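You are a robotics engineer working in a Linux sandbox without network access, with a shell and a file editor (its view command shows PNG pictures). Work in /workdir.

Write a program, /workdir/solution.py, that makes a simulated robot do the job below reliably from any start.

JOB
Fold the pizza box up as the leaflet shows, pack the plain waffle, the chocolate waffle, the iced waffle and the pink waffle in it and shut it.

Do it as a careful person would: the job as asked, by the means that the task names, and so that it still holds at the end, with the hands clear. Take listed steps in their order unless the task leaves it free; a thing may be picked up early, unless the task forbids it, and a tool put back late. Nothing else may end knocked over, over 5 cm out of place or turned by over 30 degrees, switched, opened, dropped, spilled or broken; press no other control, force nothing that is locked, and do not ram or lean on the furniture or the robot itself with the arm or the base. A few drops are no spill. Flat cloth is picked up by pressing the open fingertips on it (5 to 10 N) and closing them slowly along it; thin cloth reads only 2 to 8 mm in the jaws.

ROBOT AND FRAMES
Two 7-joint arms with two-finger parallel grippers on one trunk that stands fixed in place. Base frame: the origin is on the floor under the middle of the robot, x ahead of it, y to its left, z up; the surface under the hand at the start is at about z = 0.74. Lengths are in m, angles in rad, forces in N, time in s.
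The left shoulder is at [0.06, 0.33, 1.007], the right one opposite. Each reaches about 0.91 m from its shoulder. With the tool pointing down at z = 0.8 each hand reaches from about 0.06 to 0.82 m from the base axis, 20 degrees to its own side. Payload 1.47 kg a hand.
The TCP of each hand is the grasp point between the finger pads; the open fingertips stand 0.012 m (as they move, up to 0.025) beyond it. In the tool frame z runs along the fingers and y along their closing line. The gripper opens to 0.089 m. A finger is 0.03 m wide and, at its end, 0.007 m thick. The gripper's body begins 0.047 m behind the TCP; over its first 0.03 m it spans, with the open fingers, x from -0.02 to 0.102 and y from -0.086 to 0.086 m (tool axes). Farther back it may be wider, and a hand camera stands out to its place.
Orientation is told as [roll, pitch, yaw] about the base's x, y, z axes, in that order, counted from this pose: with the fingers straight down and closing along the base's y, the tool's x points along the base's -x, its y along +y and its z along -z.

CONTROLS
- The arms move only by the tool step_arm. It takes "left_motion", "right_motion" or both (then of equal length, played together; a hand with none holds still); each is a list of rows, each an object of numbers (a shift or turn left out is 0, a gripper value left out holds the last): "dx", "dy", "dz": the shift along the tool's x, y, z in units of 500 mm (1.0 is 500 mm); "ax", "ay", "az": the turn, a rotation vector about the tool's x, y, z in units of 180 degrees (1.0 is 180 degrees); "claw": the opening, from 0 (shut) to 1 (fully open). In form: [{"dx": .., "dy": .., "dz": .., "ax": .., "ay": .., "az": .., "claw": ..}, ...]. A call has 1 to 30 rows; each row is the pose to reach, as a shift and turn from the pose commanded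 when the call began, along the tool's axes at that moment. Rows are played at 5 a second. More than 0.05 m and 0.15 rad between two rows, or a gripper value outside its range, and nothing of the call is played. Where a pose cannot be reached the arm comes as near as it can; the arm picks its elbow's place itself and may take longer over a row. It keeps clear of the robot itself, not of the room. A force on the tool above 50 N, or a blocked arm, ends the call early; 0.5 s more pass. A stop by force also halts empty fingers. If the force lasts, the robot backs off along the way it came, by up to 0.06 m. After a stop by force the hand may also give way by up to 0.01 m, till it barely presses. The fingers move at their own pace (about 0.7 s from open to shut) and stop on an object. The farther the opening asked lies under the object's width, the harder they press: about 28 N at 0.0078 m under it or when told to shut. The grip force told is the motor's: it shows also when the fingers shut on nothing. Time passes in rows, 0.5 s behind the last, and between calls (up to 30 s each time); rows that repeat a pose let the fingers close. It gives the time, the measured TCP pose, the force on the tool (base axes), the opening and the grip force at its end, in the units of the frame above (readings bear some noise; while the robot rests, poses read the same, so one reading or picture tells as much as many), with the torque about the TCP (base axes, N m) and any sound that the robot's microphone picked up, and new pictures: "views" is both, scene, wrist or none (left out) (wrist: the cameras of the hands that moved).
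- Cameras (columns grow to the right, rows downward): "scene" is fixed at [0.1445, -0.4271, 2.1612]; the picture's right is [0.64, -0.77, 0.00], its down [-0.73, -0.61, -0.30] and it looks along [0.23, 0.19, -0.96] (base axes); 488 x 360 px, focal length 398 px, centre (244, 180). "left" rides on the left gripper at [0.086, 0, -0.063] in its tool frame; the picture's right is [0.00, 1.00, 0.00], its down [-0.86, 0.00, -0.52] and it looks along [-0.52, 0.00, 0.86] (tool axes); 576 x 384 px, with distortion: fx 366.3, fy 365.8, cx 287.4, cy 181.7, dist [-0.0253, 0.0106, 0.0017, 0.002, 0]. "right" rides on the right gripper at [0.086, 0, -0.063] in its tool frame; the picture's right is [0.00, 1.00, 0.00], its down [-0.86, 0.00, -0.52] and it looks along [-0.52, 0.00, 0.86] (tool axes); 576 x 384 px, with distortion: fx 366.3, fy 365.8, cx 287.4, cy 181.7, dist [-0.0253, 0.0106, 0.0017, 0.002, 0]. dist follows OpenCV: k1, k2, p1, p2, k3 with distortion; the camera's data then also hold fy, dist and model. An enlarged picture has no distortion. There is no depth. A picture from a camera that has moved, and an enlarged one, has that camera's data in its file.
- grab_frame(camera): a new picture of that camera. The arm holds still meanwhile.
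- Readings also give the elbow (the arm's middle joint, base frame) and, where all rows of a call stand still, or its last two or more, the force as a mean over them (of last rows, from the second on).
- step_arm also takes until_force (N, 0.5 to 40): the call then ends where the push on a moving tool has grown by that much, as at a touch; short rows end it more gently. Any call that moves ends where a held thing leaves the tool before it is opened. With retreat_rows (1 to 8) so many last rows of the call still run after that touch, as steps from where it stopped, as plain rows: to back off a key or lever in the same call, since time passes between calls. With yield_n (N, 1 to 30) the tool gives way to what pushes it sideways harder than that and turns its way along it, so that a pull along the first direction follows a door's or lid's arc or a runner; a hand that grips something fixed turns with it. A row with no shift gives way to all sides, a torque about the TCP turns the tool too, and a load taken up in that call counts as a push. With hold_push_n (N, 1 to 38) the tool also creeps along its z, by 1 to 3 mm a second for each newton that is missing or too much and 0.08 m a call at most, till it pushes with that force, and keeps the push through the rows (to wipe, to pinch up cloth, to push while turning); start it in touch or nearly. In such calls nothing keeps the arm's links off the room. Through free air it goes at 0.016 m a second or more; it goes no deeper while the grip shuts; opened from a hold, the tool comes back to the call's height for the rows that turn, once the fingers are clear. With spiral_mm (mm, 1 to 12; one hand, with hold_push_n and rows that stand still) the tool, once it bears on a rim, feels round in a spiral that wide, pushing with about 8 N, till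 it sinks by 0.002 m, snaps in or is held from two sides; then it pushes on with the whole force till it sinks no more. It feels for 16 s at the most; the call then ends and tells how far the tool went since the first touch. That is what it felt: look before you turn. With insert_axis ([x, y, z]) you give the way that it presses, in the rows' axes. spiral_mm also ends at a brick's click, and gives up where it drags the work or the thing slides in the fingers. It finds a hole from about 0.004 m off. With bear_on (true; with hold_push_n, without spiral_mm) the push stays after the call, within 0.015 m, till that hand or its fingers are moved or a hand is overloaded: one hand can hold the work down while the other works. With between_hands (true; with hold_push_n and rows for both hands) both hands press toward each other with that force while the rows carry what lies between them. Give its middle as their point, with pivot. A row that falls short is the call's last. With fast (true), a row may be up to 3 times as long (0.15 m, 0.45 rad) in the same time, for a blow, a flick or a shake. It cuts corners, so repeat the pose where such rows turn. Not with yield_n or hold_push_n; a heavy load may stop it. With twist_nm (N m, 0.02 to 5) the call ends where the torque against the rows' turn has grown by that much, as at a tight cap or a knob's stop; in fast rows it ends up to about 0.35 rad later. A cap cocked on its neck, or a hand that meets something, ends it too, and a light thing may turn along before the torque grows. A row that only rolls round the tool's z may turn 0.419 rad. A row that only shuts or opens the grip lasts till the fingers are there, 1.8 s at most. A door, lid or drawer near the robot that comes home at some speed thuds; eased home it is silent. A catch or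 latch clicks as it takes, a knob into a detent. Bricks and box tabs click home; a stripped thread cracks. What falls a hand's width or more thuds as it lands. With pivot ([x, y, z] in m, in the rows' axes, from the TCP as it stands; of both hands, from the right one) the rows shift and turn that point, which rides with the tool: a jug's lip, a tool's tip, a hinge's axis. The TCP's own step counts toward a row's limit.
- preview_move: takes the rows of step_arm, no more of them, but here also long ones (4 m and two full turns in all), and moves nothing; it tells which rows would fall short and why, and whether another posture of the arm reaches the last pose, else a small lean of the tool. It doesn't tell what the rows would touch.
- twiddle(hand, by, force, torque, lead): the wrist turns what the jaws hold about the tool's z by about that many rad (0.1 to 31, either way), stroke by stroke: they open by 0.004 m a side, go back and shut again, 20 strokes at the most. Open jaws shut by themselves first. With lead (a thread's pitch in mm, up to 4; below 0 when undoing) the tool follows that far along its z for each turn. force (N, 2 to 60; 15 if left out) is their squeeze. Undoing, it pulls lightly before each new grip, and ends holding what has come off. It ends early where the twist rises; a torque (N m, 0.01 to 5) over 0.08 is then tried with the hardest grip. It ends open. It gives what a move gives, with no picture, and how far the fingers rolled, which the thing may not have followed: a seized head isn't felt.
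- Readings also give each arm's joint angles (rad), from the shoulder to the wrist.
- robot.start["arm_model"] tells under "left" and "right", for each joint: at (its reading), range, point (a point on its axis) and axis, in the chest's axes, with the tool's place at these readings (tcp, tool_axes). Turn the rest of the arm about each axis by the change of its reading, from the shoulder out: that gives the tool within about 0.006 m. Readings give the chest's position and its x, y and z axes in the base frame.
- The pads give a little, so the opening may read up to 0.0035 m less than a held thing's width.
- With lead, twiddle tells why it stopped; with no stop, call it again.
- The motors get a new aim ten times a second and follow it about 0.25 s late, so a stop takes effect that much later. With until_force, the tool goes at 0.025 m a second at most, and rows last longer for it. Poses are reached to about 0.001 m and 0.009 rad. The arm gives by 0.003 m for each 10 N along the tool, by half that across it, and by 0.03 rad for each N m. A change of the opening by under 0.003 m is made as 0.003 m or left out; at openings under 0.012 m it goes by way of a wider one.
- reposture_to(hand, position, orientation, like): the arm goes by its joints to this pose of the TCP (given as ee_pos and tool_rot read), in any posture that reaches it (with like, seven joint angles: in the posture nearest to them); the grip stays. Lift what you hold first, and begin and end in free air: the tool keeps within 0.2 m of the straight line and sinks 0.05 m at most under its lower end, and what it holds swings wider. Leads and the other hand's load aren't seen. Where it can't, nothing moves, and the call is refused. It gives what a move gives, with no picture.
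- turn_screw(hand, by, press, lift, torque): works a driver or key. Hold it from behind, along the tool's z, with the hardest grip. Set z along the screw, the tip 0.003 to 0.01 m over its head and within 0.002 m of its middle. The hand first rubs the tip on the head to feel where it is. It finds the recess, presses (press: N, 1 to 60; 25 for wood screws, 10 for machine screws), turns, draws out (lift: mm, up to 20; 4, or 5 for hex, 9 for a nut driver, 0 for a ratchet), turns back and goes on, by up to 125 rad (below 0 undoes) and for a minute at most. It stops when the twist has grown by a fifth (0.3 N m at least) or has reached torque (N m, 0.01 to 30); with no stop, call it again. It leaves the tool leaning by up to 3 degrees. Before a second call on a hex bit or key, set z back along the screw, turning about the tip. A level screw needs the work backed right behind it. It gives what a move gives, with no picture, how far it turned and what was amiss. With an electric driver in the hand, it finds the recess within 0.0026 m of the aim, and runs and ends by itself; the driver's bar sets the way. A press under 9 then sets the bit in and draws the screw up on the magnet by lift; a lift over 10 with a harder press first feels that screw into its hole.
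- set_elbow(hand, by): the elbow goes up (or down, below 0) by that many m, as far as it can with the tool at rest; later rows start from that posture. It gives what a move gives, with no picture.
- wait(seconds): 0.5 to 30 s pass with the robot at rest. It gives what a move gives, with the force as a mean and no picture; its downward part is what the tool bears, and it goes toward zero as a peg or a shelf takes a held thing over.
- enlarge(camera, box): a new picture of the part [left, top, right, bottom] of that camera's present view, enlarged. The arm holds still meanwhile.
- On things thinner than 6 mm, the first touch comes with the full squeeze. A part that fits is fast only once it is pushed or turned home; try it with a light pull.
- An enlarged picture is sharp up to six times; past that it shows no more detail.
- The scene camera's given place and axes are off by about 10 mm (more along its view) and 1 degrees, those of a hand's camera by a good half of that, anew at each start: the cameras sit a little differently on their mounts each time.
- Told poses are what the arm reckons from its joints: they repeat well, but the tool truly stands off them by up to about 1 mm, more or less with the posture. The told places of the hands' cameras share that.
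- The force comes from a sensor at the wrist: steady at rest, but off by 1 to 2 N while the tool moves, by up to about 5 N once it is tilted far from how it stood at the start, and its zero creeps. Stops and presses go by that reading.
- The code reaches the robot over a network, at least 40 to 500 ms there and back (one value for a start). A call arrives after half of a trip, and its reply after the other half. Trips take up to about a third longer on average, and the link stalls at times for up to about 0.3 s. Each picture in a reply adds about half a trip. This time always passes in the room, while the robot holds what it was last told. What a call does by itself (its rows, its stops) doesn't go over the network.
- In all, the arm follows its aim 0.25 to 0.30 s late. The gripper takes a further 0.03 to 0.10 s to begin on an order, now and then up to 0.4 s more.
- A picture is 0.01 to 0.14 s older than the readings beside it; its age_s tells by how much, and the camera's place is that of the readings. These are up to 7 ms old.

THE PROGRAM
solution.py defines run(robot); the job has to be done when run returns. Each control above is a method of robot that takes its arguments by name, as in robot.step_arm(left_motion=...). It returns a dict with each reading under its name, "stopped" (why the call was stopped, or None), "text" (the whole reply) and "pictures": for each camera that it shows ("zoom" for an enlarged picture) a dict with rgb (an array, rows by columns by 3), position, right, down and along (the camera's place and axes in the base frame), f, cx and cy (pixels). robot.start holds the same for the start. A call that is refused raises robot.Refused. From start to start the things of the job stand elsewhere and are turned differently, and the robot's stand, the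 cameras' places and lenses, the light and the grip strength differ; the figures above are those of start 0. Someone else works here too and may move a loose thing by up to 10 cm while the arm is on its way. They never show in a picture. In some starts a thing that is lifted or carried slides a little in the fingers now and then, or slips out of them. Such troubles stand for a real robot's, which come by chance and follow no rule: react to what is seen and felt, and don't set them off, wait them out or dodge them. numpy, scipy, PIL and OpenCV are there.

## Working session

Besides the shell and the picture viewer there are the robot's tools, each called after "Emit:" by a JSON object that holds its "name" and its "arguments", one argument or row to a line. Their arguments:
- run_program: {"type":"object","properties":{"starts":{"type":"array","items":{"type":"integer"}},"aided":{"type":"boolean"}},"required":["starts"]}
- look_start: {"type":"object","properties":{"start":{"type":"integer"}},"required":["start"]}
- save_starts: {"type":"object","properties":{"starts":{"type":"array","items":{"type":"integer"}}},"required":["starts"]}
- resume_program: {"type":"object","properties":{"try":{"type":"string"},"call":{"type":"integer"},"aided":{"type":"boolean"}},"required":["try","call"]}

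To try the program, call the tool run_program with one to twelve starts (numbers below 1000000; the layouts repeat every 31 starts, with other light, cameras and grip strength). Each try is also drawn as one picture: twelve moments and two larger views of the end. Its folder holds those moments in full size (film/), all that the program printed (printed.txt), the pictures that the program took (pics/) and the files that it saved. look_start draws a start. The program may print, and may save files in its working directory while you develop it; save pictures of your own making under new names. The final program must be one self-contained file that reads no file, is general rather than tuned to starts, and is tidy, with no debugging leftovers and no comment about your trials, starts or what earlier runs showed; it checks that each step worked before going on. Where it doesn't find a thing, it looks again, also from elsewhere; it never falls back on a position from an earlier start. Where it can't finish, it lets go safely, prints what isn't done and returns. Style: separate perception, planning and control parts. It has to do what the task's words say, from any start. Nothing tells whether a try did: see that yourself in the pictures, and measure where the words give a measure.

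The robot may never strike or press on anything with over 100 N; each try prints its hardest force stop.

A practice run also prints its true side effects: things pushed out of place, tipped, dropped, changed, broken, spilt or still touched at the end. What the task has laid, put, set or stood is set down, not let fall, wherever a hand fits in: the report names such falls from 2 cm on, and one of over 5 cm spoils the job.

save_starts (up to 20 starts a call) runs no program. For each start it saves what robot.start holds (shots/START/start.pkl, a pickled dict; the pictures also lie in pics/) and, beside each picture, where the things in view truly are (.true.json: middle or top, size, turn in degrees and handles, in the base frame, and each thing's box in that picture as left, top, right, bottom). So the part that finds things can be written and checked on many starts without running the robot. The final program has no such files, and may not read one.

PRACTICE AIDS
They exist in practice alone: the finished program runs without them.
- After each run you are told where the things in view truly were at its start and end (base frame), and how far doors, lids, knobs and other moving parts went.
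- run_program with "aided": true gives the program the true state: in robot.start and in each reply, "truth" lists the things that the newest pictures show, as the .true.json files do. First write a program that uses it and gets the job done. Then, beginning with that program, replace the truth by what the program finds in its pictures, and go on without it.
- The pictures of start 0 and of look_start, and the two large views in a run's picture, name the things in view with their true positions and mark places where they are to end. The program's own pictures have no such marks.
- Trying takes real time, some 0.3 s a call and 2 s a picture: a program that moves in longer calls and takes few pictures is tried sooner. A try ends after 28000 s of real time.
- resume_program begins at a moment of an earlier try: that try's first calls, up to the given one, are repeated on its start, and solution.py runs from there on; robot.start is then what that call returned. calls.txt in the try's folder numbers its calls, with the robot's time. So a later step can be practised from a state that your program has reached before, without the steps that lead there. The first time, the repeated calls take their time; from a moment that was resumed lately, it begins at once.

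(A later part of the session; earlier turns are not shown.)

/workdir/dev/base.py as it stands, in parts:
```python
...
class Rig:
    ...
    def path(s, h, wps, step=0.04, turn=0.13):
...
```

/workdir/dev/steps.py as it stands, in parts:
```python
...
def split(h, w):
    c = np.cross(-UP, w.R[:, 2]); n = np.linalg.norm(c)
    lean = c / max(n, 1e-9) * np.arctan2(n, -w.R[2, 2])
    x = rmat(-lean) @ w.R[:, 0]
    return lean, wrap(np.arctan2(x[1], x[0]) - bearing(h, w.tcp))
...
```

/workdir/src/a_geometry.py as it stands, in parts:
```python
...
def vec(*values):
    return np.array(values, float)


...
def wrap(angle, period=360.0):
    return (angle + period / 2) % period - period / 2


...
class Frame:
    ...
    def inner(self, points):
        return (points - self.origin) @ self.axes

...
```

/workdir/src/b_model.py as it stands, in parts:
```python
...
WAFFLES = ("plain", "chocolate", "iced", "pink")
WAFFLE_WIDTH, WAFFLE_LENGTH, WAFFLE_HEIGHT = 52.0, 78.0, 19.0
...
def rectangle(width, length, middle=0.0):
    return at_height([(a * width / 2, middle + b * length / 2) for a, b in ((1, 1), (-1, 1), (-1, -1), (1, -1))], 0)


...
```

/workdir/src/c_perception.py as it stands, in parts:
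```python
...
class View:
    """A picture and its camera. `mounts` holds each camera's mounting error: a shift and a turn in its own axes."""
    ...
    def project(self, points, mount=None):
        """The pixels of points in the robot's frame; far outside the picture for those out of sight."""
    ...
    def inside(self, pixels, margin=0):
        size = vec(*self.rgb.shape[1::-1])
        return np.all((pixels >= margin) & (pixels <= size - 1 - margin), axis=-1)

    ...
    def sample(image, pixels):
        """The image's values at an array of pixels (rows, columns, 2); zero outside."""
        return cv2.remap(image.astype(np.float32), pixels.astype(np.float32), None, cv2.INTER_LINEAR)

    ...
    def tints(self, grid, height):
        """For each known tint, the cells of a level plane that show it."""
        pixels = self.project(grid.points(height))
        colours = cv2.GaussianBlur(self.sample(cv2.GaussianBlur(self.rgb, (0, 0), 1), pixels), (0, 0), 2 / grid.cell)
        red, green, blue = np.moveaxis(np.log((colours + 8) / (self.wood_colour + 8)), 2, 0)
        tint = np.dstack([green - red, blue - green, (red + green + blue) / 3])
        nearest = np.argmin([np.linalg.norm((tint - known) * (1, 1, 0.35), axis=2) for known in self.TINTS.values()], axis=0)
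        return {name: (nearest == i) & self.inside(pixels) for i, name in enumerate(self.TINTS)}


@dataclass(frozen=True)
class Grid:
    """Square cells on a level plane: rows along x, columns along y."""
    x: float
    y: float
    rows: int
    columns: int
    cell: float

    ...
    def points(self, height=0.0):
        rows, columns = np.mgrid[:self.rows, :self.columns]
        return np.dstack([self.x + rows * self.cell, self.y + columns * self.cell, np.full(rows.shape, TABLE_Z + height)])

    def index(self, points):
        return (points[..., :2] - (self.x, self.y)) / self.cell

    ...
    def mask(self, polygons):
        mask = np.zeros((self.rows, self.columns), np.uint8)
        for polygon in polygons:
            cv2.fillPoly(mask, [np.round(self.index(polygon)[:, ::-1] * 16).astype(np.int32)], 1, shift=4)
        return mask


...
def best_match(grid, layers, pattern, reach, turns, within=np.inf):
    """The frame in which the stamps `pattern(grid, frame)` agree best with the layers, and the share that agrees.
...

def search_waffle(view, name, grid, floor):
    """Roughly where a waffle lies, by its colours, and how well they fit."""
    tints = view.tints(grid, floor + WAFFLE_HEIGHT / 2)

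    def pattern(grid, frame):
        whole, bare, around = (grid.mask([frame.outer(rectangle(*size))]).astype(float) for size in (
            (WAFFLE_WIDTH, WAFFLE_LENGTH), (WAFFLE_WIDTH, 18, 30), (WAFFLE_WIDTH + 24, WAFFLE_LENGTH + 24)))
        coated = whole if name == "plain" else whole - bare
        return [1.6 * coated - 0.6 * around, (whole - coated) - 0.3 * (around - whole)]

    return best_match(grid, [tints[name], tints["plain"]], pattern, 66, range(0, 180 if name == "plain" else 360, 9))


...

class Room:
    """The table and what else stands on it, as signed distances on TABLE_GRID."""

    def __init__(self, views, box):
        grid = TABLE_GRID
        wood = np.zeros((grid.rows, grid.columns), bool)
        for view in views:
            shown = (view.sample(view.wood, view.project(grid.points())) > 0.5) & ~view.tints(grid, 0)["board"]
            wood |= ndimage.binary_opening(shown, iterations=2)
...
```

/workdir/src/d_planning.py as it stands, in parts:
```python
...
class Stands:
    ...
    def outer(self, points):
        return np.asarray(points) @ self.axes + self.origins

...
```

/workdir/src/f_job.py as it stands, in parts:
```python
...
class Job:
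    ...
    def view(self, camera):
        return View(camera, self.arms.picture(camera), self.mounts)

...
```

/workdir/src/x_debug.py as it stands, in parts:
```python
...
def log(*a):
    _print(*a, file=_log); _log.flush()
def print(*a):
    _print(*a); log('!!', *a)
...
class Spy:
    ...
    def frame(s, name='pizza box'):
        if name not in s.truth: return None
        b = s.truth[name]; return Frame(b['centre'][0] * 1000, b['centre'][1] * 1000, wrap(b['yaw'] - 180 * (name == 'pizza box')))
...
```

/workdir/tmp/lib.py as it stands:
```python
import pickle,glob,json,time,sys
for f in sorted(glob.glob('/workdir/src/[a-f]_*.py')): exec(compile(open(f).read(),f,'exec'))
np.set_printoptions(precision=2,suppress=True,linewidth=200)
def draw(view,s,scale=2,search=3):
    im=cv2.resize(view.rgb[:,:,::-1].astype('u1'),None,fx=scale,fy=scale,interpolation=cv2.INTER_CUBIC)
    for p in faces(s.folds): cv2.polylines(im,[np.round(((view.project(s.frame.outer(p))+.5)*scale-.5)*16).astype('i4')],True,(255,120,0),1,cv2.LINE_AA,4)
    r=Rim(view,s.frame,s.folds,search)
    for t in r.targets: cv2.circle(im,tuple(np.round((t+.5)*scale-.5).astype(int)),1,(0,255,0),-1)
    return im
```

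View /workdir/start0/pics/000_scene.png

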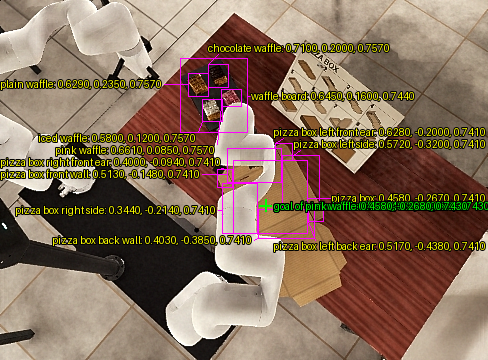

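```bash
cd /workdir; cut -c1-170 runs/063_start9/log.txt | sed 's/fS=90 nS=90 fF=90 nF=90//' | head -150; ls runs/066_start9/film
```

```text
  #29 fit scene+right [ 609.5 -247.5    4.9] agr 0.95 doubt 0.2 err [-0.4  1.5 -0.1]
== 0 call 29 t=44 
  #32 press right 20 [ 1.4  0.5 18.2]
   #34 note: stopped in row 5 (right hand): the held thing left the tool; the commanded pose is now the measured one
  #38 fit right [526.4 -74.3   0.6] agr 0.13 doubt 2.7 err [-2.1 29.9 -2.4]
  #39 fit right [ 530.4 -100.6    3.5] agr 0.79 doubt 0.4 err [0.6 3.4 0.5]
  #41 fit right [ 530.  -101.     3.4] agr 0.74 doubt 0.5 err [0.1 3.  0.4]
  #43 press left 32 [ 0.2 -2.3 29.6]
  #44 fit right [ 530.  -102.     3.4] agr 0.69 doubt 0.5 err [0.1 2.  0.4]
  play far side form 0 margin [15.4]
    #47 [20. -0.  2.] [21. -0.  1.] [-14.  -2.  31.] [-0.1 -2.  -0.4] 
    #48 [19. -0.  9.] [17. -1.  9.] [-14.  -2.  31.] [-0.1 -2.  -0.4] fS=46
    #52 [ 6.  0. 25.] [ 6. -2. 26.] [-3. -2. 29.] [-0.1 -2.  -0.4] fS=162 fF=-79 fB=-79
  #57 fit right [ 530.1 -101.4    3.4] agr 0.75 doubt 0.6 err [0.2 2.6 0.4]
  took far side True 90 | fS=87 fF=-39 fB=-40
== 1 call 57 t=118 fS=87 fF=-39 fB=-40
  #59 fit right [ 529.9 -102.1    3.4] agr 0.78 doubt 0.5 err [0.  1.9 0.4]
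  #61 press left 32 [ 0.5 -2.4 29.2]
  #62 fit right [ 530.1 -102.2    3.4] agr 0.65 doubt 0.5 err [0.2 1.8 0.4]
  play near side form 0 margin [42.6]
    #65 [-20.  -0.   2.] [-17.   0.   0.] [13. -2. 28.] [-0.3 -1.8 -0.4] fS=87 fF=-39 fB=-40
    #66 [-19.   0.   9.] [-18.  -2.  10.] [11. -1. 29.] [-0.3 -1.8 -0.4] fS=87 nS=46 fF=-39 fB=-40
    #70 [-6.  0. 25.] [-11.  -0.  30.] [ 6. -3. 28.] [ 0.8 -0.8  0.6] fS=87 nS=162 fF=-39 nF=-79 fB=-40 nB=-79
  #75 fit right [ 531.2 -101.8    3.9] agr 0.59 doubt 0.6 err [ 0.3  1.2 -0.1]
  took near side True 85 | fS=87 nS=87 fF=-39 nF=-39 fB=-40 nB=-39
== 2 call 75 t=159 fS=87 nS=87 fF=-39 nF=-39 fB=-40 nB=-39
  #78 press right 20 [ 0.1  0.7 19.6]
   #80 note: stopped in row 5 (right hand): the held thing left the tool; the commanded pose is now the measured one
  #84 fit right [517.5 -64.1   1.3] agr 0.67 doubt 0.7 err [0.5 2.9 0.3]
  #86 fit left [517.7 -64.4   1.2] agr 0.78 doubt 0.3 err [0.7 2.6 0.2]
  #88 press right 25 [ 3.   1.1 15.3]
  #89 fit left [517.6 -64.3   1.3] agr 0.78 doubt 0.3 err [0.6 2.7 0.3]
  play far front ear form 0 margin [18.8]
  #100 fit left [516.6 -64.3   1.4] agr 0.77 doubt 0.3 err [-0.3  2.7  0.4]
  took far front ear True 90 | fS=88 nS=86 fF=86 nF=-39 fB=-40 nB=-39
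== 3 call 100 t=209 fS=88 nS=86 fF=86 nF=-39 fB=-40 nB=-39
  #102 fit left [516.7 -64.3   1.4] agr 0.77 doubt 0.3 err [-0.2  2.7  0.4]
  #104 press right 25 [-0.4 -0.4 19.2]
  #105 fit left [516.7 -64.2   1.5] agr 0.79 doubt 0.3 err [-0.2  2.8  0.5]
  play near front ear form 0 margin [29.]
  #116 fit left [516.8 -64.4   1.2] agr 0.72 doubt 0.3 err [-0.2  2.6  0.2]
  took near front ear True 90 | fS=88 nS=87 fF=86 nF=84 fB=-40 nB=-39
== 4 call 116 t=239 fS=88 nS=87 fF=86 nF=84 fB=-40 nB=-39
  #118 fit left [516.7 -64.7   1.3] agr 0.74 doubt 0.3 err [-0.2  2.3  0.3]
  #120 press right 36 [ 0.5  0.1 25.6]
  #121 fit left [516.7 -64.6   1.2] agr 0.75 doubt 0.3 err [-0.2  2.4  0.2]
  play front wall form 0 margin [29.]
    #124 [-0. 18.  2.] [ 1. 17. -0.] [ -0. -12.  27.] [ 0.2 -2.4 -0.2] fS=88 nS=87 fF=86 nF=84 fB=-39 nB=-39
    #125 [-0. 15. 12.] [-2. 13. 12.] [  0. -10.  26.] [ 0.2 -2.4 -0.2] fS=88 nS=87 fF=86 nF=84 fB=-39 nB=-39 WT=16 IW=40
    #127 [ 0.  2. -2.] [-0.  3.  0.] [-0. -1. 25.] [ 0.2 -2.4 -0.2] fS=88 nS=87 fF=86 nF=84 fB=-39 nB=-39 FW=25 WT=15 IW=34
    #128 [-0.  3.  2.] [0. 1. 4.] [ 1. -2. 24.] [ 0.2 -2.4 -0.2] fS=87 nS=85 fF=90 nF=90 fB=-39 nB=-39 FW=89 WT=14 IW=33
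    #129 [ 0.  9. 20.] [ 1.  5. 15.] [ 1. -6. 25.] [ 0.2 -2.4 -0.2] fS=87 nS=85 fF=95 nF=94 fB=-39 nB=-39 FW=91 WT=26 IW=39
    #130 [-0.  0. 13.] [-1. -1. 12.] [ 1.  0. 25.] [ 0.2 -2.4 -0.2] fS=89 nS=89 fF=93 nF=93 fB=-39 nB=-39 FW=90 WT=89 IW=32
    #131 [-0. -6.  1.] [-0. -5.  6.] [ 1.  4. 25.] [ 0.2 -2.4 -0.2]  fB=-39 nB=-39 FW=89 WT=97 IW=62
    #132 [ -0. -23.  -6.] [ -1. -18.   2.] [-1. 14. 25.] [ 0.3  0.6 -0.2]  fB=-39 nB=-39 FW=90 WT=73 IW=107
   #133 note: heard: click, click
    #134 [ 0.  0. 20.] [ 0. -1. 16.] [ 0. -1. 24.] [ 0.3  0.6 -0.2]  fB=-39 nB=-39 FW=89 WT=86 IW=93
  #139 fit left [517.4 -62.3   1.1] agr 0.74 doubt 0.7 err [0.5 1.6 0.1]
  took front wall True 90 |  fB=-39 nB=-39 FW=89 WT=86 IW=93
== 5 call 139 t=301  fB=-39 nB=-39 FW=89 WT=86 IW=93
  #141 fit right [516.7 -62.3   1.3] agr 0.71 doubt 0.7 err [-0.2  1.7  0.3]
  #143 press left 25 [ 0.5 -1.4 20.4]
  #144 fit right [516.7 -62.4   1.3] agr 0.63 doubt 0.7 err [-0.2  1.6  0.3]
  play far back ear form 0 margin [29.]
  #152 fit right [516.8 -62.4   1.2] agr 0.71 doubt 0.7 err [-0.2  0.6  0.2]
  took far back ear True 90 |  fB=88 nB=-39 FW=89 WT=86 IW=93
== 6 call 152 t=329  fB=88 nB=-39 FW=89 WT=86 IW=93
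  #154 fit right [516.9 -62.4   1.1] agr 0.71 doubt 0.7 err [-0.1  0.6  0.1]
  #156 press left 25 [ 0.4 -1.7 20.7]
  #157 fit right [517.  -62.4   1.1] agr 0.60 doubt 0.7 err [0.  0.5 0.1]
  play near back ear form 0 margin [29.]
  #165 fit right [516.7 -62.5   1.2] agr 0.73 doubt 0.7 err [-0.3  0.5  0.2]
  took near back ear True 90 |  fB=88 nB=88 FW=89 WT=86 IW=93
== 7 call 165 t=354  fB=88 nB=88 FW=89 WT=86 IW=93
  #167 fit right [516.3 -63.    1.2] agr 0.64 doubt 0.8 err [-0.7  0.1  0.2]
  #169 press left 27 [ 1.  -1.7 23. ]
  #170 fit right [516.1 -63.3   1.2] agr 0.67 doubt 0.8 err [-0.9 -0.3  0.2]
  play flap form 0 margin [22.4]
    #173 [ -0. -19.   2.] [ -1. -20.   0.] [-0. 13. 24.] [ 0.9  0.3 -0.2]  fB=88 nB=88 FW=89 WT=86 IW=93
    #174 [ -0. -19.   7.] [ -4. -15.  11.] [ 2. 10. 21.] [-0.1  0.3 -0.2]  fB=88 nB=88 FW=89 WT=86 IW=93 FL=50
    #177 [-0. -7.  0.] [-0. -4.  2.] [ 1.  2. 23.] [-0.1  0.3 -0.2]  fB=88 nB=88 FW=89 WT=86 IW=93 FL=77
  #182 fit right [515.8 -62.2   1.3] agr 0.66 doubt 0.8 err [-0.2  0.9  0.3]
  took flap True 40 |  fB=88 nB=88 FW=89 WT=86 IW=93 FL=37
== 8 call 182 t=388  fB=88 nB=88 FW=89 WT=86 IW=93 FL=37
  #184 fit right [515.9 -61.9   1.2] agr 0.70 doubt 0.7 err [-0.1  1.1  0.2]
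  #186 press left 20 [-1.1 -0.8 15.5]
  #187 fit right [515.9 -61.7   1.2] agr 0.60 doubt 0.8 err [-0.   1.3  0.2]
  play back wall form 0 margin [29.]
    #192 [ 0. -0. -1.] [ 2. -0.  1.] [-1. -0. 16.] [ 0.1 -0.3 -0.2]  fB=88 nB=88 FW=89 WT=86 IW=93 BW=87 LID=11 FL=39
  #198 fit right [515.9 -61.    1.3] agr 0.52 doubt 0.9 err [-0.1  1.   0.3]
  took back wall True 55 |  fB=88 nB=88 FW=89 WT=86 IW=93 BW=7 LID=-2 FL=47
== 9 call 198 t=423  fB=88 nB=88 FW=89 WT=86 IW=93 BW=7 LID=-2 FL=47
  #200 fit right [516.6 -62.2   2.5] agr 0.45 doubt 1.4 err [ 0.6 -0.2  1.5]
  #202 press left 27 [-1.  -0.3 23.3]
  #203 fit right [516.1 -61.7   1.3] agr 0.55 doubt 0.9 err [0.1 0.3 0.3]
  play far wing form 0 margin [29.]
    #206 [19.  0.  2.] [17. -1.  2.] [-13.  -2.  23.] [-0.1 -0.3 -0.3]  fB=88 nB=88 FW=89 WT=86 IW=93 BW=4 FL=47
    #207 [19. -0.  8.] [-1. -0.  0.] [-12.  -3.  23.] [-0.1 -0.3 -0.3]  fB=88 nB=88 FW=89 WT=86 IW=93 BW=4 fW=3 FL=47
    #211 [ 4.  0. 31.] [-12.  -2.  27.] [ 1. -4. 21.] [-0.1 -0.3 -0.3]  fB=88 nB=88 FW=89 WT=86 IW=93 BW=4 fW=3 FL=47
  #216 fit right [516.6 -62.4   0.8] agr 0.34 doubt 1.3 err [ 0.6 -0.4 -0.2]
  #217 fit right [515.5 -66.6   1.9] agr 0.32 doubt 1.9 err [-0.6 -4.6  0.9]
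  took far wing False 25 |  fB=88 nB=88 FW=89 WT=86 IW=93 BW=4 LID=-2 fW=3 FL=47
  #219 fit right [516.3 -62.2   1.6] agr 0.32 doubt 1.3 err [ 0.3 -0.2  0.6]
  #220 fit right [516.3 -62.3   2.2] agr 0.41 doubt 1.3 err [ 0.3 -0.3  1.2]
  #222 press left 27 [-1.5 -1.2 23.4]
  #223 fit right [516.3 -61.7   1.4] agr 0.54 doubt 0.9 err [0.4 0.3 0.4]
  play far wing form 0 margin [29.]
    #226 [19.  0.  2.] [19.  0.  1.] [-13.  -2.  23.] [-0.4 -0.3 -0.4]  fB=88 nB=88 FW=89 WT=86 IW=93 BW=4 fW=5 FL=47
    #227 [19.  0.  8.] [14. -1.  8.] [-10.  -3.  22.] [-0.4 -0.3 -0.4]  fB=88 nB=88 FW=89 WT=86 IW=93 BW=4 fW=50 FL=47
    #231 [ 4. -0. 31.] [-4. -2. 29.] [ 0. -4. 20.] [-0.4 -0.3 -0.4]  fB=88 nB=88 FW=89 WT=86 IW=93 BW=4 fW=172 FL=47
  #236 fit right [517.  -62.2   1.2] agr 0.42 doubt 1.3 err [ 1.  -0.2  0.2]
  took far wing True 95 |  fB=88 nB=88 FW=89 WT=86 IW=93 BW=4 LID=-2 fW=98 FL=47
== 10 call 236 t=507  fB=88 nB=88 FW=89 WT=86 IW=93 BW=4 LID=-2 fW=98 FL=47
  #238 fit right [517.  -62.    0.7] agr 0.46 doubt 1.2 err [ 1.  -0.  -0.3]
  #240 press left 27 [-2.1  0.  22.4]
  #241 fit right [516.6 -61.7   1.2] agr 0.55 doubt 1.1 err [0.6 0.3 0.2]
  play near wing form 0 margin [29.]
    #244 [-19.   0.   2.] [-19.   1.   1.] [11. -1. 22.] [-0.6 -0.3 -0.2]  fB=88 nB=88 FW=89 WT=86 IW=93 BW=4 fW=98 FL=47
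    #245 [-19.  -0.   8.] [-1. -0.  0.] [10. -0. 23.] [-1.6 -0.3 -0.2]  fB=88 nB=88 FW=89 WT=86 IW=93 BW=4 fW=98 FL=47
    #249 [-4. -0. 31.] [-6. -1. 17.] [-2.  1. 24.] [-1.6 -0.3 -0.2]  fB=88 nB=88 FW=89 WT=86 IW=93 BW=4 fW=98 FL=47
  #254 fit right [515.9 -63.9   0.9] agr 0.43 doubt 2.0 err [ 0.9 -1.9 -0.1]
  took near wing False 30 |  fB=88 nB=88 FW=89 WT=86 IW=93 BW=4 LID=-2 fW=98 FL=47
  #256 fit right [516.2 -62.    0.8] agr 0.42 doubt 1.4 err [ 1.2 -0.1 -0.2]
  #258 press left 27 [-0.  -2.  22.8]
  #259 fit right [515.3 -61.5   1.3] agr 0.60 doubt 1.0 err [0.4 0.5 0.3]
  play near wing form 0 margin [29.]
    #262 [-19.  -0.   2.] [-18.  -1.   1.] [11. -1. 22.] [-0.4 -0.5 -0.3]  fB=88 nB=88 FW=89 WT=86 IW=93 BW=4 fW=98 FL=47
    #263 [-19.  -0.   8.] [-1. -0. -0.] [ 9.  1. 23.] [-0.4 -0.5 -0.3]  fB=88 nB=88 FW=89 WT=86 IW=93 BW=4 fW=98 FL=47
    #267 [-4. -0. 31.] [-5. -1. 18.] [ 0.  0. 24.] [-0.4 -0.5 -0.3]  fB=88 nB=88 FW=89 WT=86 IW=93 BW=4 fW=98 FL=47
  #272 fit right [516.4 -63.7   0.8] agr 0.42 doubt 1.9 err [ 1.4 -1.7 -0.2]
  took near wing False 35 |  fB=88 nB=88 FW=89 WT=86 IW=93 BW=3 LID=-2 fW=98 FL=47
  #274 fit right [515.5 -61.9   0.9] agr 0.49 doubt 1.3 err [ 0.5  0.1 -0.1]
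  #276 press left 27 [-1.8 -1.3 23.1]
  #277 fit right [515.  -61.6   1.3] agr 0.56 doubt 1.0 err [-0.   0.4  0.3]
  play near wing form 0 margin [29.]
    #280 [-19.   0.   2.] [-19.  -0.  -0.] [10. -1. 22.] [ 0.  -0.4 -0.3]  fB=88 nB=88 FW=89 WT=86 IW=93 BW=3 fW=98 FL=47
    #281 [-19.  -0.   8.] [-1. -0.  0.] [ 7.  2. 24.] [-1.  -0.4 -0.3]  fB=88 nB=88 FW=89 WT=86 IW=93 BW=3 fW=98 FL=47
    #285 [-4. -0. 31.] [-5. -2. 18.] [-2.  1. 25.] [-1.  -0.4 -0.3]  fB=88 nB=88 FW=89 WT=86 IW=93 BW=3 fW=98 FL=47
  #290 fit right [515.1 -63.2   1.4] agr 0.43 doubt 2.3 err [ 0.  -2.2 -0.6]
  took near wing False 25 |  fB=88 nB=88 FW=89 WT=86 IW=93 BW=2 LID=-2 fW=98 FL=47
  #292 fit right [514.6 -61.1   1.4] agr 0.51 doubt 1.2 err [-0.4 -0.1 -0.6]
  #294 press left 27 [-2.8 -0.4 24.1]
  #295 fit right [514.8 -61.    1.5] agr 0.58 doubt 0.9 err [-0.2 -0.   0.5]
  play near wing form 0 margin [29.]
    #298 [-19.   0.   2.] [-18.   0.  -0.] [11. -1. 22.] [0.2 0.  0.5]  fB=88 nB=88 FW=89 WT=86 IW=93 BW=2 fW=98 FL=47
    #299 [-19.  -0.   8.] [-1. -0.  0.] [ 6.  2. 24.] [-1.8  0.1 -0.5]  fB=88 nB=88 FW=89 WT=86 IW=93 BW=2 fW=98 FL=47
    #303 [-4.  0. 31.] [-5. -1. 17.] [-2.  1. 24.] [-1.8  0.1 -0.5]  fB=88 nB=88 FW=89 WT=86 IW=93 BW=2 fW=98 FL=47
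  #308 fit right [515.  -63.6   1.8] agr 0.42 doubt 2.3 err [-0.1 -2.6 -0.2]
  took near wing False 30 |  fB=88 nB=88 FW=89 WT=86 IW=93 LID=-2 fW=98 FL=47
!! not done: the near wing won't fold
00_507s.png
01_507s.png
02_507s.png
03_507s.png
04_507s.png
05_507s.png
06_515s.png
07_515s.png
08_515s.png
09_515s.png
10_515s.png
11_515s.png
```

View /workdir/runs/066_start9/film.png

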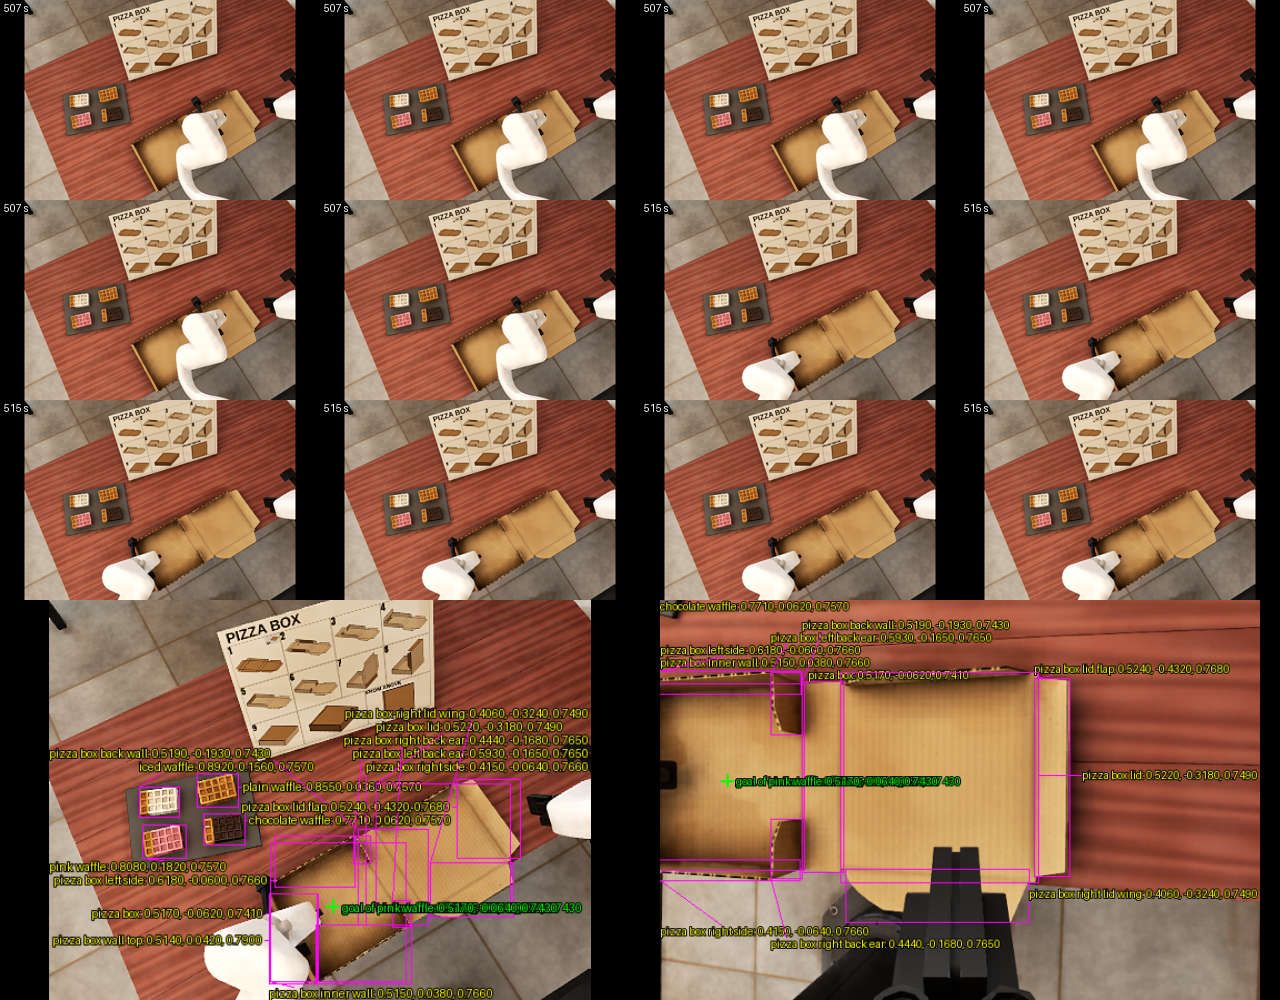

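```bash
cd /workdir; cat tmp/col2.py; echo ------; cat tmp/plan2.py; echo -----; python3 -c "
import pickle,numpy as np
np.set_printoptions(precision=3,suppress=True,linewidth=200)
s=pickle.load(open('shots/0/start.pkl','rb'))
for h in ('left','right'):
    m=s['arm_model'][h]
    for k in m: print(h,k,np.array(m[k]).tolist())
"; cat tmp/r1.py; cat runs/063_start21/printed.txt | tail -20 | cut -c1-300
```

```text
exec(open('tmp/lib.py').read())
def sdf(P,way):
    q=(P-way.tcp)@way.axes; B=hand_parts(way.gap); d=np.maximum(B[None,:,0]-q[:,None],q[:,None]-B[None,:,1])
    return (np.linalg.norm(d.clip(0),axis=2)+d.max(2).clip(None,0)).min()
folds={}
for forms in FOLDING+[SHUTTING]:
    t=''
    for st in forms:
        cur={OTHER[st.worker]:st.grip} if st.grip else {}; best=(1e9,)
        for i,s in enumerate(st.strokes):
            for k in range(max(map(len,s.ways.values()))):
                new={**cur,**{h:w[k] for h,w in s.ways.items()}}
                if len(new)==2:
                    for sh in (.5,1):
                        a,b=[cur.get(h,new[h]).toward(new[h],sh) for h in HANDS]; best=min(best,(round(sdf(hand_points(a,14),b)),i,k))
                cur=new
        c=''
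        if st.grip:
            P=np.concatenate([rim_points(f) for f in (folds,{**folds,**st.result})]); c=round(sdf(P[P[:,2]>10],st.grip)) if (P[:,2]>10).any() else ''
        t+=f' | {best} card {c}'
    print(st.name,t); folds={**folds,**st.result}
------
exec(open('tmp/lib.py').read())
L=pickle.load(open('tmp/layouts.pkl','rb')); g=TABLE_GRID
def board_of(T):
    if 'waffle board' in T: b=T['waffle board']; return Frame(b['centre'][0]*1000,b['centre'][1]*1000,b['yaw'])
    c=np.mean([T[n+' waffle']['centre'] for n in WAFFLES],0); return Frame(c[0]*1000,c[1]*1000,T['plain waffle']['yaw']-3)
def room(i):
    l=L[i]; r=Room.__new__(Room); r.place_board(board_of(l['T']))
    lab,n=ndimage.label(l['things']&(r.from_board>24)); X=g.points()[...,0]
    k=max(range(1,n+1),key=lambda k:(lab==k).sum()*(X[lab==k].mean()>l['edge'][0]+350))
    r.from_stand=Room._distance(np.maximum.accumulate(lab==k,axis=0)); r.right_end=l['end'] if i not in (2,8,12,10,7,6,9) else min(l['end'],-700)
    P=g.points(); r.within_table=-Room._distance((P[...,0]>np.mean(l['edge'])-2)&(P[...,0]<np.mean(l['edge'])+700)&(P[...,1]>r.right_end)&(P[...,1]<300)); return r
for i in map(int,sys.argv[1:]):
    t0=time.time(); r=room(i); A=Arranger(r,[*FOLDING,PACKING,SHUTTING]); t=f'{time.time()-t0:.0f}s'; f=Frame(*L[i]['box'])
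    for s in range(14):
        w=A.drag(s,f,A.folds[s])
        if w:
            turn=wrap(angle_of(w[-1].axes[:,1])-angle_of(dragging(0).axes[:,1])); f=Frame(*(w[-1].point-Frame(0,0,turn).axes@dragging(0).point)[:2],turn); t+=f' ->({f.x:.0f},{f.y:.0f},{f.turn:.0f})'
        st=A.form(s,f); k=[x is st for x in A.stages[s]].index(True); m=A.margins(st,A.folds[s],Stands([f]))[0]; t+=f' {min(m,99):.0f}'+"'"*k
        if s==12: fp=f
    W={n:Waffle(Frame(w['centre'][0]*1000,w['centre'][1]*1000,w['yaw']),8) for n in WAFFLES for w in [L[i]['T'][n+' waffle']]}
    t0=time.time(); P=Packer(r,fp,W); pl=[P.plan(WAFFLES,slots(k)) for k in (0,90)]; t+=f' | {[round(float(p[0]),1) for p in pl]} {time.time()-t0:.0f}s'
    if min(p[0] for p in pl)>=20:
        for n in WAFFLES:
            try: c=P.relay(n); t+=f' {c.lean}{"L" if c.endwise else "W"}'
            except Trouble as e: t+=f' {e}'
    print(i,t,flush=True)
-----
left at [1.13481, -0.44401, -0.72553, 2.03296, -0.29112, 1.45526, -2.64784]
left range [[-3.05433, 3.05433], [-2.02458, 2.05949], [-3.05433, 3.05433], [-0.05236, 3.15905], [-3.05433, 3.05433], [-1.65806, 3.10669], [-3.05433, 3.05433]]
left point [[0.06, 0.33, 0.0], [0.06, 0.33, 0.0], [0.0068, 0.4441, 0.2646], [0.0534, 0.4267, 0.2815], [0.371, 0.2809, 0.3159], [0.371, 0.2809, 0.3159], [0.4379, 0.2448, 0.2189]]
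left axis [[0.0, 0.0, -1.0], [0.9065, 0.4223, 0.0], [0.1814, -0.3894, -0.903], [0.4252, 0.859, -0.2851], [-0.8746, 0.471, 0.1149], [0.4742, 0.8804, 0.0], [-0.0003, 0.0002, 1.0]]
left slides [False, False, False, False, False, False, False]
left tcp [0.438, 0.2448, 0.0691]
left tool_axes [[-1.0, 0.0002, -0.0003], [0.0002, 1.0, -0.0002], [0.0003, -0.0002, -1.0]]
right at [1.45211, -0.35099, -0.87563, 2.0642, -0.27681, 1.3186, -2.46283]
right range [[-3.05433, 3.05433], [-2.02458, 2.05949], [-3.05433, 3.05433], [-0.05236, 3.15905], [-3.05433, 3.05433], [-1.65806, 3.10669], [-3.05433, 3.05433]]
right point [[0.06, -0.33, 0.0], [0.06, -0.33, 0.0], [0.0481, -0.43, 0.2751], [0.0918, -0.4035, 0.2867], [0.3778, -0.2001, 0.273], [0.3778, -0.2001, 0.273], [0.4369, -0.1525, 0.1759]]
right axis [[0.0, 0.0, 1.0], [-0.993, 0.1185, 0.0], [-0.0407, -0.3415, 0.939], [-0.5505, 0.792, 0.2641], [0.7537, 0.6075, -0.2508], [-0.6277, 0.7785, -0.0005], [-0.0006, -0.0012, -1.0]]
right slides [False, False, False, False, False, False, False]
right tcp [0.4368, -0.1527, 0.0261]
right tool_axes [[-1.0, 0.0001, 0.0007], [0.0001, 1.0, -0.0012], [-0.0006, -0.0012, -1.0]]
exec(open('tmp/lib.py').read())
ims=[]
for st in (34,37,40):
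    S=pickle.load(open(f'runs/062_start{st}/shots.pkl','rb')); M={c:np.zeros(6) for c in ('left','right','scene')}
    vs=[View(s[1],s[2],M) for s in S]; T={t['name']:t for s in S for t in s[3] or []}
    t0=time.time(); fr,sc=search_box(vs[:5],{},range(-36,37,4)); f=fit_box(vs,fr,{},cameras=tuple(M),searches=(16,10,5,3,2)); t1=time.time()
    r=Room(vs,f); g=TABLE_GRID; print(st,round(t1-t0,1),round(time.time()-t1,1),r.board,r.board_match,T.get('waffle board',{}).get('centre'),T.get('waffle board',{}).get('yaw'),r.right_end)
    ims.append(np.dstack([(r.from_stand<0)*255,(r.within_table>0)*100+(r.from_board<0)*150,g.mask([f.frame.outer(p) for p in faces({})])*255]).astype('u1')[::-1,::-1].copy())
    for n in WAFFLES:
        a,sc=search_waffle(vs[2],n,Grid.around(r.board.origin,250,3.),8); b,sb=fit_waffle(vs[2],a,8); t=T.get(n+' waffle')
        print('  ',n,round(sc,2),round(sb,2),*([vec(a.x,a.y,a.turn)-vec(t['centre'][0]*1000,t['centre'][1]*1000,t['yaw']),vec(b.x,b.y,b.turn)-vec(t['centre'][0]*1000,t['centre'][1]*1000,t['yaw'])] if t else []))
cv2.imwrite('tmp/a.png',np.hstack(ims))
trying again: a move fell short: out of reach
not done: a move fell short: out of reach
```

```bash
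cd /workdir; ls runs/063_start21/pics | tail -16; python3 - <<'E'
import cv2,glob,numpy as np
fs=sorted(glob.glob('runs/063_start21/pics/*.png'))[-6:]
ims=[cv2.resize(cv2.imread(f),(576,384)) for f in fs]; print(fs)
cv2.imwrite('tmp/a.png',np.vstack([np.hstack(ims[:3]),np.hstack(ims[3:])]))
E
cat $(ls runs/063_start21/pics/*.json | tail -1) | head -c 900
```

```text
279_right.json
279_right.png
291_right.json
291_right.png
293_right.json
293_right.png
295_left.json
295_left.png
297_left.json
297_left.png
303_right.json
303_right.png
304_left.json
304_left.png
312_left.json
312_left.png
['runs/063_start21/pics/293_right.png', 'runs/063_start21/pics/295_left.png', 'runs/063_start21/pics/297_left.png', 'runs/063_start21/pics/303_right.png', 'runs/063_start21/pics/304_left.png', 'runs/063_start21/pics/312_left.png']
{"position": [0.5217, -0.059, 1.071], "right": [-0.6446, -0.7645, -0.0023], "down": [-0.7645, 0.6446, 0.0014], "along": [0.0005, 0.0027, -1.0], "f": 366.3, "cx": 287.4, "cy": 181.7, "fy": 365.8, "dist": [-0.0253, 0.0106, 0.0017, 0.002, 0], "model": "radial", "age_s": 0.039}
```

View /workdir/tmp/a.png

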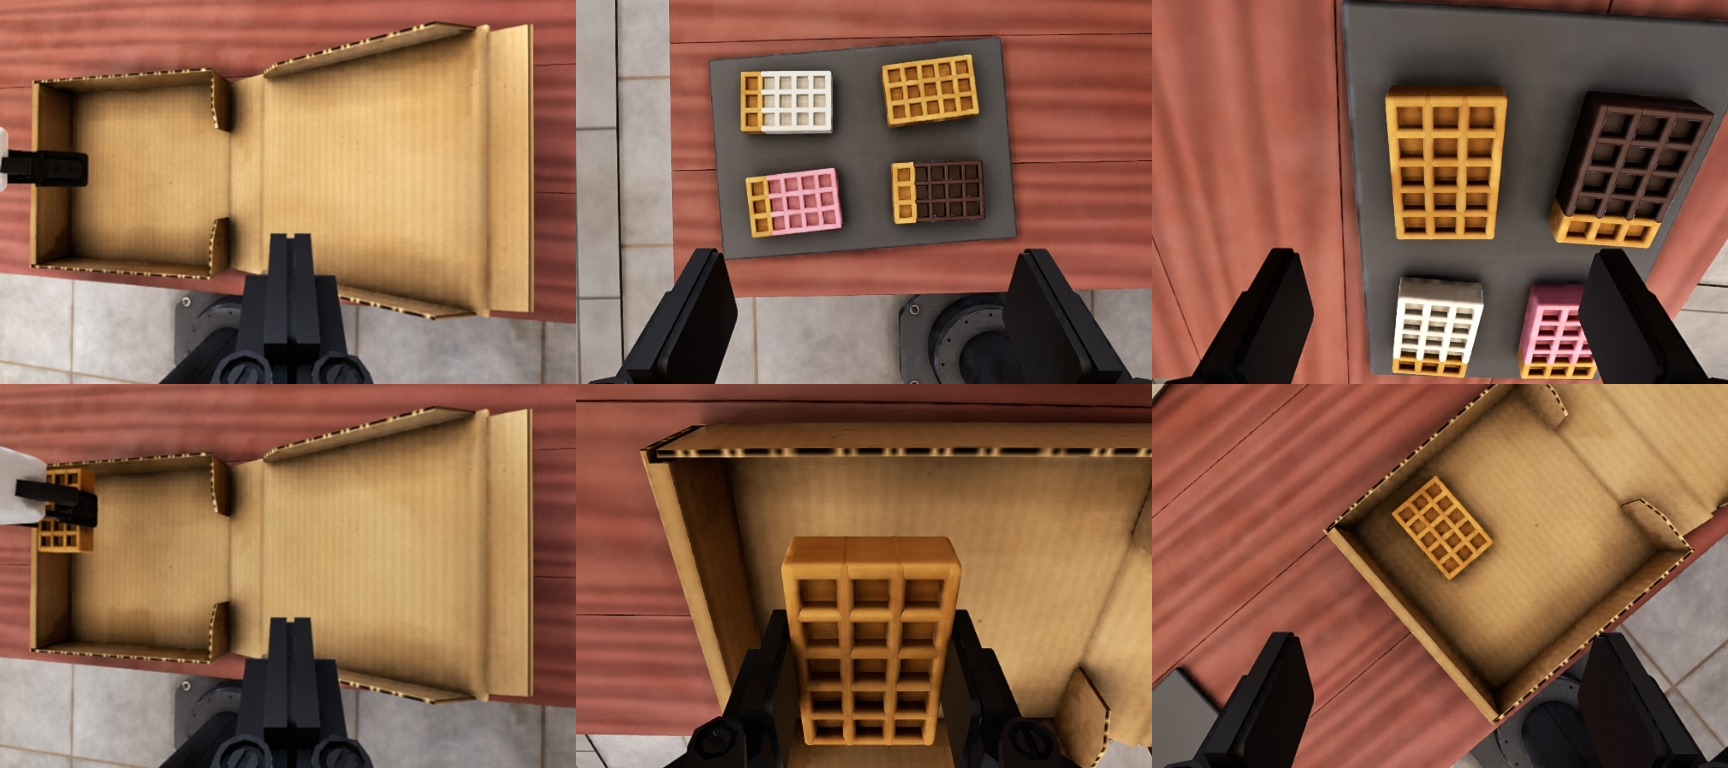

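```bash
cd /workdir; python3 - <<'E'
s=open('src/c_perception.py').read()
a=s.index('def search_waffle'); b=s.index('class Room:')
s=s[:a]+'''def rib_stamp(grid, frame):
    """The light and shade of a waffle's top."""
    u, v, _ = np.moveaxis(frame.inner(grid.points()), 2, 0)
    on_top = (np.abs(u) < WAFFLE_WIDTH / 2 - 1) & (np.abs(v) < WAFFLE_LENGTH / 2 - 1)
    return -(np.cos(2 * np.pi * u / 16.0) + np.cos(2 * np.pi * v / 14.8)) * on_top


def search_waffle(view, name, grid, floor):
    """Roughly where a waffle lies, by its colours and its ribs, and how well they fit."""
    tints = view.tints(grid, floor + WAFFLE_HEIGHT / 2)

    def pattern(grid, frame):
        whole, bare, around = (grid.mask([frame.outer(rectangle(*size))]).astype(float) for size in (
            (WAFFLE_WIDTH, WAFFLE_LENGTH), (WAFFLE_WIDTH, 18, 30), (WAFFLE_WIDTH + 24, WAFFLE_LENGTH + 24)))
        coated = whole if name == "plain" else whole - bare
        return [1.4 * coated - 0.4 * around, (whole - coated) - 0.2 * (around - whole), 1.2 * rib_stamp(grid, frame)]

    layers = [tints[name], tints["plain"], view.relief(grid, floor + WAFFLE_HEIGHT)]
    return best_match(grid, layers, pattern, 66, range(0, 180 if name == "plain" else 360, 5))


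def fit_waffle(view, frame, floor):
    """Refines a waffle's frame by the ribs on its top; also tells how plainly they show there."""
    grid = Grid.around(frame.origin, 62, 1.0)
    return best_match(grid, [view.relief(grid, floor + WAFFLE_HEIGHT)], lambda grid, frame: [rib_stamp(grid, frame)],
                      48, frame.turn + np.arange(-6, 6.1, 1), within=7)


'''+s[b:]
s=s.replace('''        return {name: (nearest == i) & self.inside(pixels) for i, name in enumerate(self.TINTS)}
''','''        return {name: (nearest == i) & self.inside(pixels) for i, name in enumerate(self.TINTS)}

    def relief(self, grid, height):
        """The fine light and shade on a level plane, scaled to its own contrast."""
        def blurred(image, width):
            return cv2.GaussianBlur(image, (0, 0), width / grid.cell)

        level = np.log(self.sample(self.rgb.mean(axis=2), self.project(grid.points(height))) + 8)
        detail = blurred(level, 1) - blurred(level, 5)
        return detail / np.sqrt(blurred(detail ** 2, 5) + 0.03 ** 2)
''')
open('src/c_perception.py','w').write(s)
E
cat >> tmp/lib.py <<'E'
def load_view(path,mounts):
    p=json.load(open(path+'.json')); p['rgb']=cv2.imread(path+'.png')[:,:,::-1]; return View(path.split('_')[-1],p,mounts)
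E
cat > tmp/w4.py <<'E'
exec(open('tmp/lib.py').read())
M=pickle.load(open('runs/063_start21/state_12.pkl','rb'))['mounts']
for n,near,floor in (('295_left',(500,320),8),('297_left',(550,260),8),('304_left',(544,-78),73),('312_left',(544,-78),3),('293_right',(500,-110),3)):
    v=load_view('runs/063_start21/pics/'+n,M)
    for name in WAFFLES:
        t0=time.time(); a,sa=search_waffle(v,name,Grid.around(vec(*near),280 if floor<70 else 90,2.),floor); b,sb=fit_waffle(v,a,floor); print(n,name,round(sa,2),round(sb,2),vec(a.x,a.y,a.turn),vec(b.x,b.y,b.turn),round(time.time()-t0,1))
for st in (34,37,40):
    S=pickle.load(open(f'runs/062_start{st}/shots.pkl','rb')); M={c:np.zeros(6) for c in ('left','right','scene')}
    vs=[View(s[1],s[2],M) for s in S]; T={t['name']:t for s in S for t in s[3] or []}
    for k,v in enumerate(vs):
        if v.camera!='left': continue
        o=''
        for n in WAFFLES:
            t=T.get(n+' waffle'); c=vec(*t['centre'][:2])*1000
            a,sa=search_waffle(v,n,Grid.around(c,200,2.),8); b,sb=fit_waffle(v,a,8); o+=f' | {sa:.2f} {sb:.2f} {np.hypot(b.x-c[0],b.y-c[1]):4.0f} {wrap(b.turn-t["yaw"],180):3.0f} {int(v.inside(v.project(vec(*c,760)),30))}'
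        print(st,k,o)
E
python3 tmp/w4.py
```

```text
295_left plain 1.12 1.61 [554. 262.   5.] [554. 262.   6.] 0.4
295_left chocolate 0.94 1.26 [466. 256.   0.] [466. 256.   0.] 0.7
295_left iced 1.0 1.4 [548. 386.   0.] [547. 387.   0.] 0.7
295_left pink 1.04 1.58 [460. 382.   5.] [459. 382.   5.] 0.7
297_left plain 1.15 1.72 [554. 262.   5.] [555. 262.   6.] 0.4
297_left chocolate 1.09 1.66 [466. 258.   0.] [465. 257.   0.] 0.6
297_left iced 0.92 1.89 [548. 386.   0.] [547. 386.   0.] 0.6
297_left pink 0.77 1.22 [458. 396.   5.] [459. 397.   5.] 0.6
304_left plain 0.93 1.47 [544. -78.  90.] [545. -78.  90.] 0.1
304_left chocolate 0.51 1.0 [530. -64. 180.] [531. -64. 180.] 0.2
304_left iced 0.52 1.41 [544. -78. 270.] [545. -78. 270.] 0.2
304_left pink 0.52 1.41 [544. -78. 270.] [545. -78. 270.] 0.2
312_left plain 0.9 1.68 [544. -78.  90.] [544. -77.  90.] 0.3
312_left chocolate 0.56 1.65 [544. -76. 270.] [544. -77. 271.] 0.6
312_left iced 0.56 1.65 [544. -76. 270.] [544. -77. 271.] 0.6
312_left pink 0.56 1.65 [544. -76. 270.] [544. -77. 271.] 0.6
293_right plain 0.67 0.74 [554.   0.   0.] [553.   1.   0.] 0.3
293_right chocolate 0.61 0.69 [418. -16.   5.] [417. -16.   7.] 0.6
293_right iced 0.54 0.4 [348.  58.   0.] [348.  58.   0.] 0.6
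293_right pink 0.36 0.9 [520. -12. 270.] [520. -13. 270.] 0.6
34 0  | 0.62 1.65  148  -2 0 | 0.67 1.01   12  -2 0 | 0.64 0.90    9  -3 0 | 1.08 1.65    5  -1 1
34 2  | 1.12 1.73    3  -1 1 | 0.99 1.47    3  -1 1 | 0.68 1.73  124   6 1 | 0.69 1.73  154   0 1
34 5  | 0.15 0.57  251  39 0 | 0.23 0.74  173  43 0 | 0.00 -0.00  261  58 0 | 0.00 -0.00  261  52 0
34 6  | 0.23 0.88  180 -42 0 | 0.29 0.95  191 -37 0 | 0.02 0.18  187 -82 0 | 0.17 0.53  198 -86 0
37 0  | 1.15 1.81    7   0 1 | 1.00 1.40    5   1 1 | 0.69 1.81  128   7 0 | 0.73 1.81  159   1 0
37 2  | 1.21 1.84    7   0 1 | 0.71 1.84   91   5 1 | 1.03 1.47    6   0 1 | 0.91 1.36    5   1 1
37 5  | 0.27 0.90  171  45 0 | 0.17 0.60  177 -39 0 | 0.19 0.60  233 -37 0 | 0.00 -0.00  251 -28 0
37 6  | 0.26 0.86  135 -38 0 | 0.24 0.86  215 -33 0 | 0.26 0.86  127 -31 0 | 0.20 0.69  188 -50 0
40 0  | 0.00 0.42  263  14 0 | 0.24 0.80  192  16 0 | 0.00 -0.00  261 -69 0 | 0.21 0.54  220  15 0
40 2  | 1.12 1.67    6   0 1 | 0.96 1.32    5   1 1 | 0.97 1.45    6   0 1 | 1.06 1.60    6   0 1
40 5  | 0.27 0.88  173 -87 0 | 0.22 0.75  220   5 0 | 0.00 -0.00  261 -69 0 | 0.00 -0.00  261 -75 0
40 6  | 0.27 0.88  153  12 0 | 0.27 0.88  136  17 0 | 0.17 0.54  240 -88 0 | 0.17 0.50  236  85 0
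```

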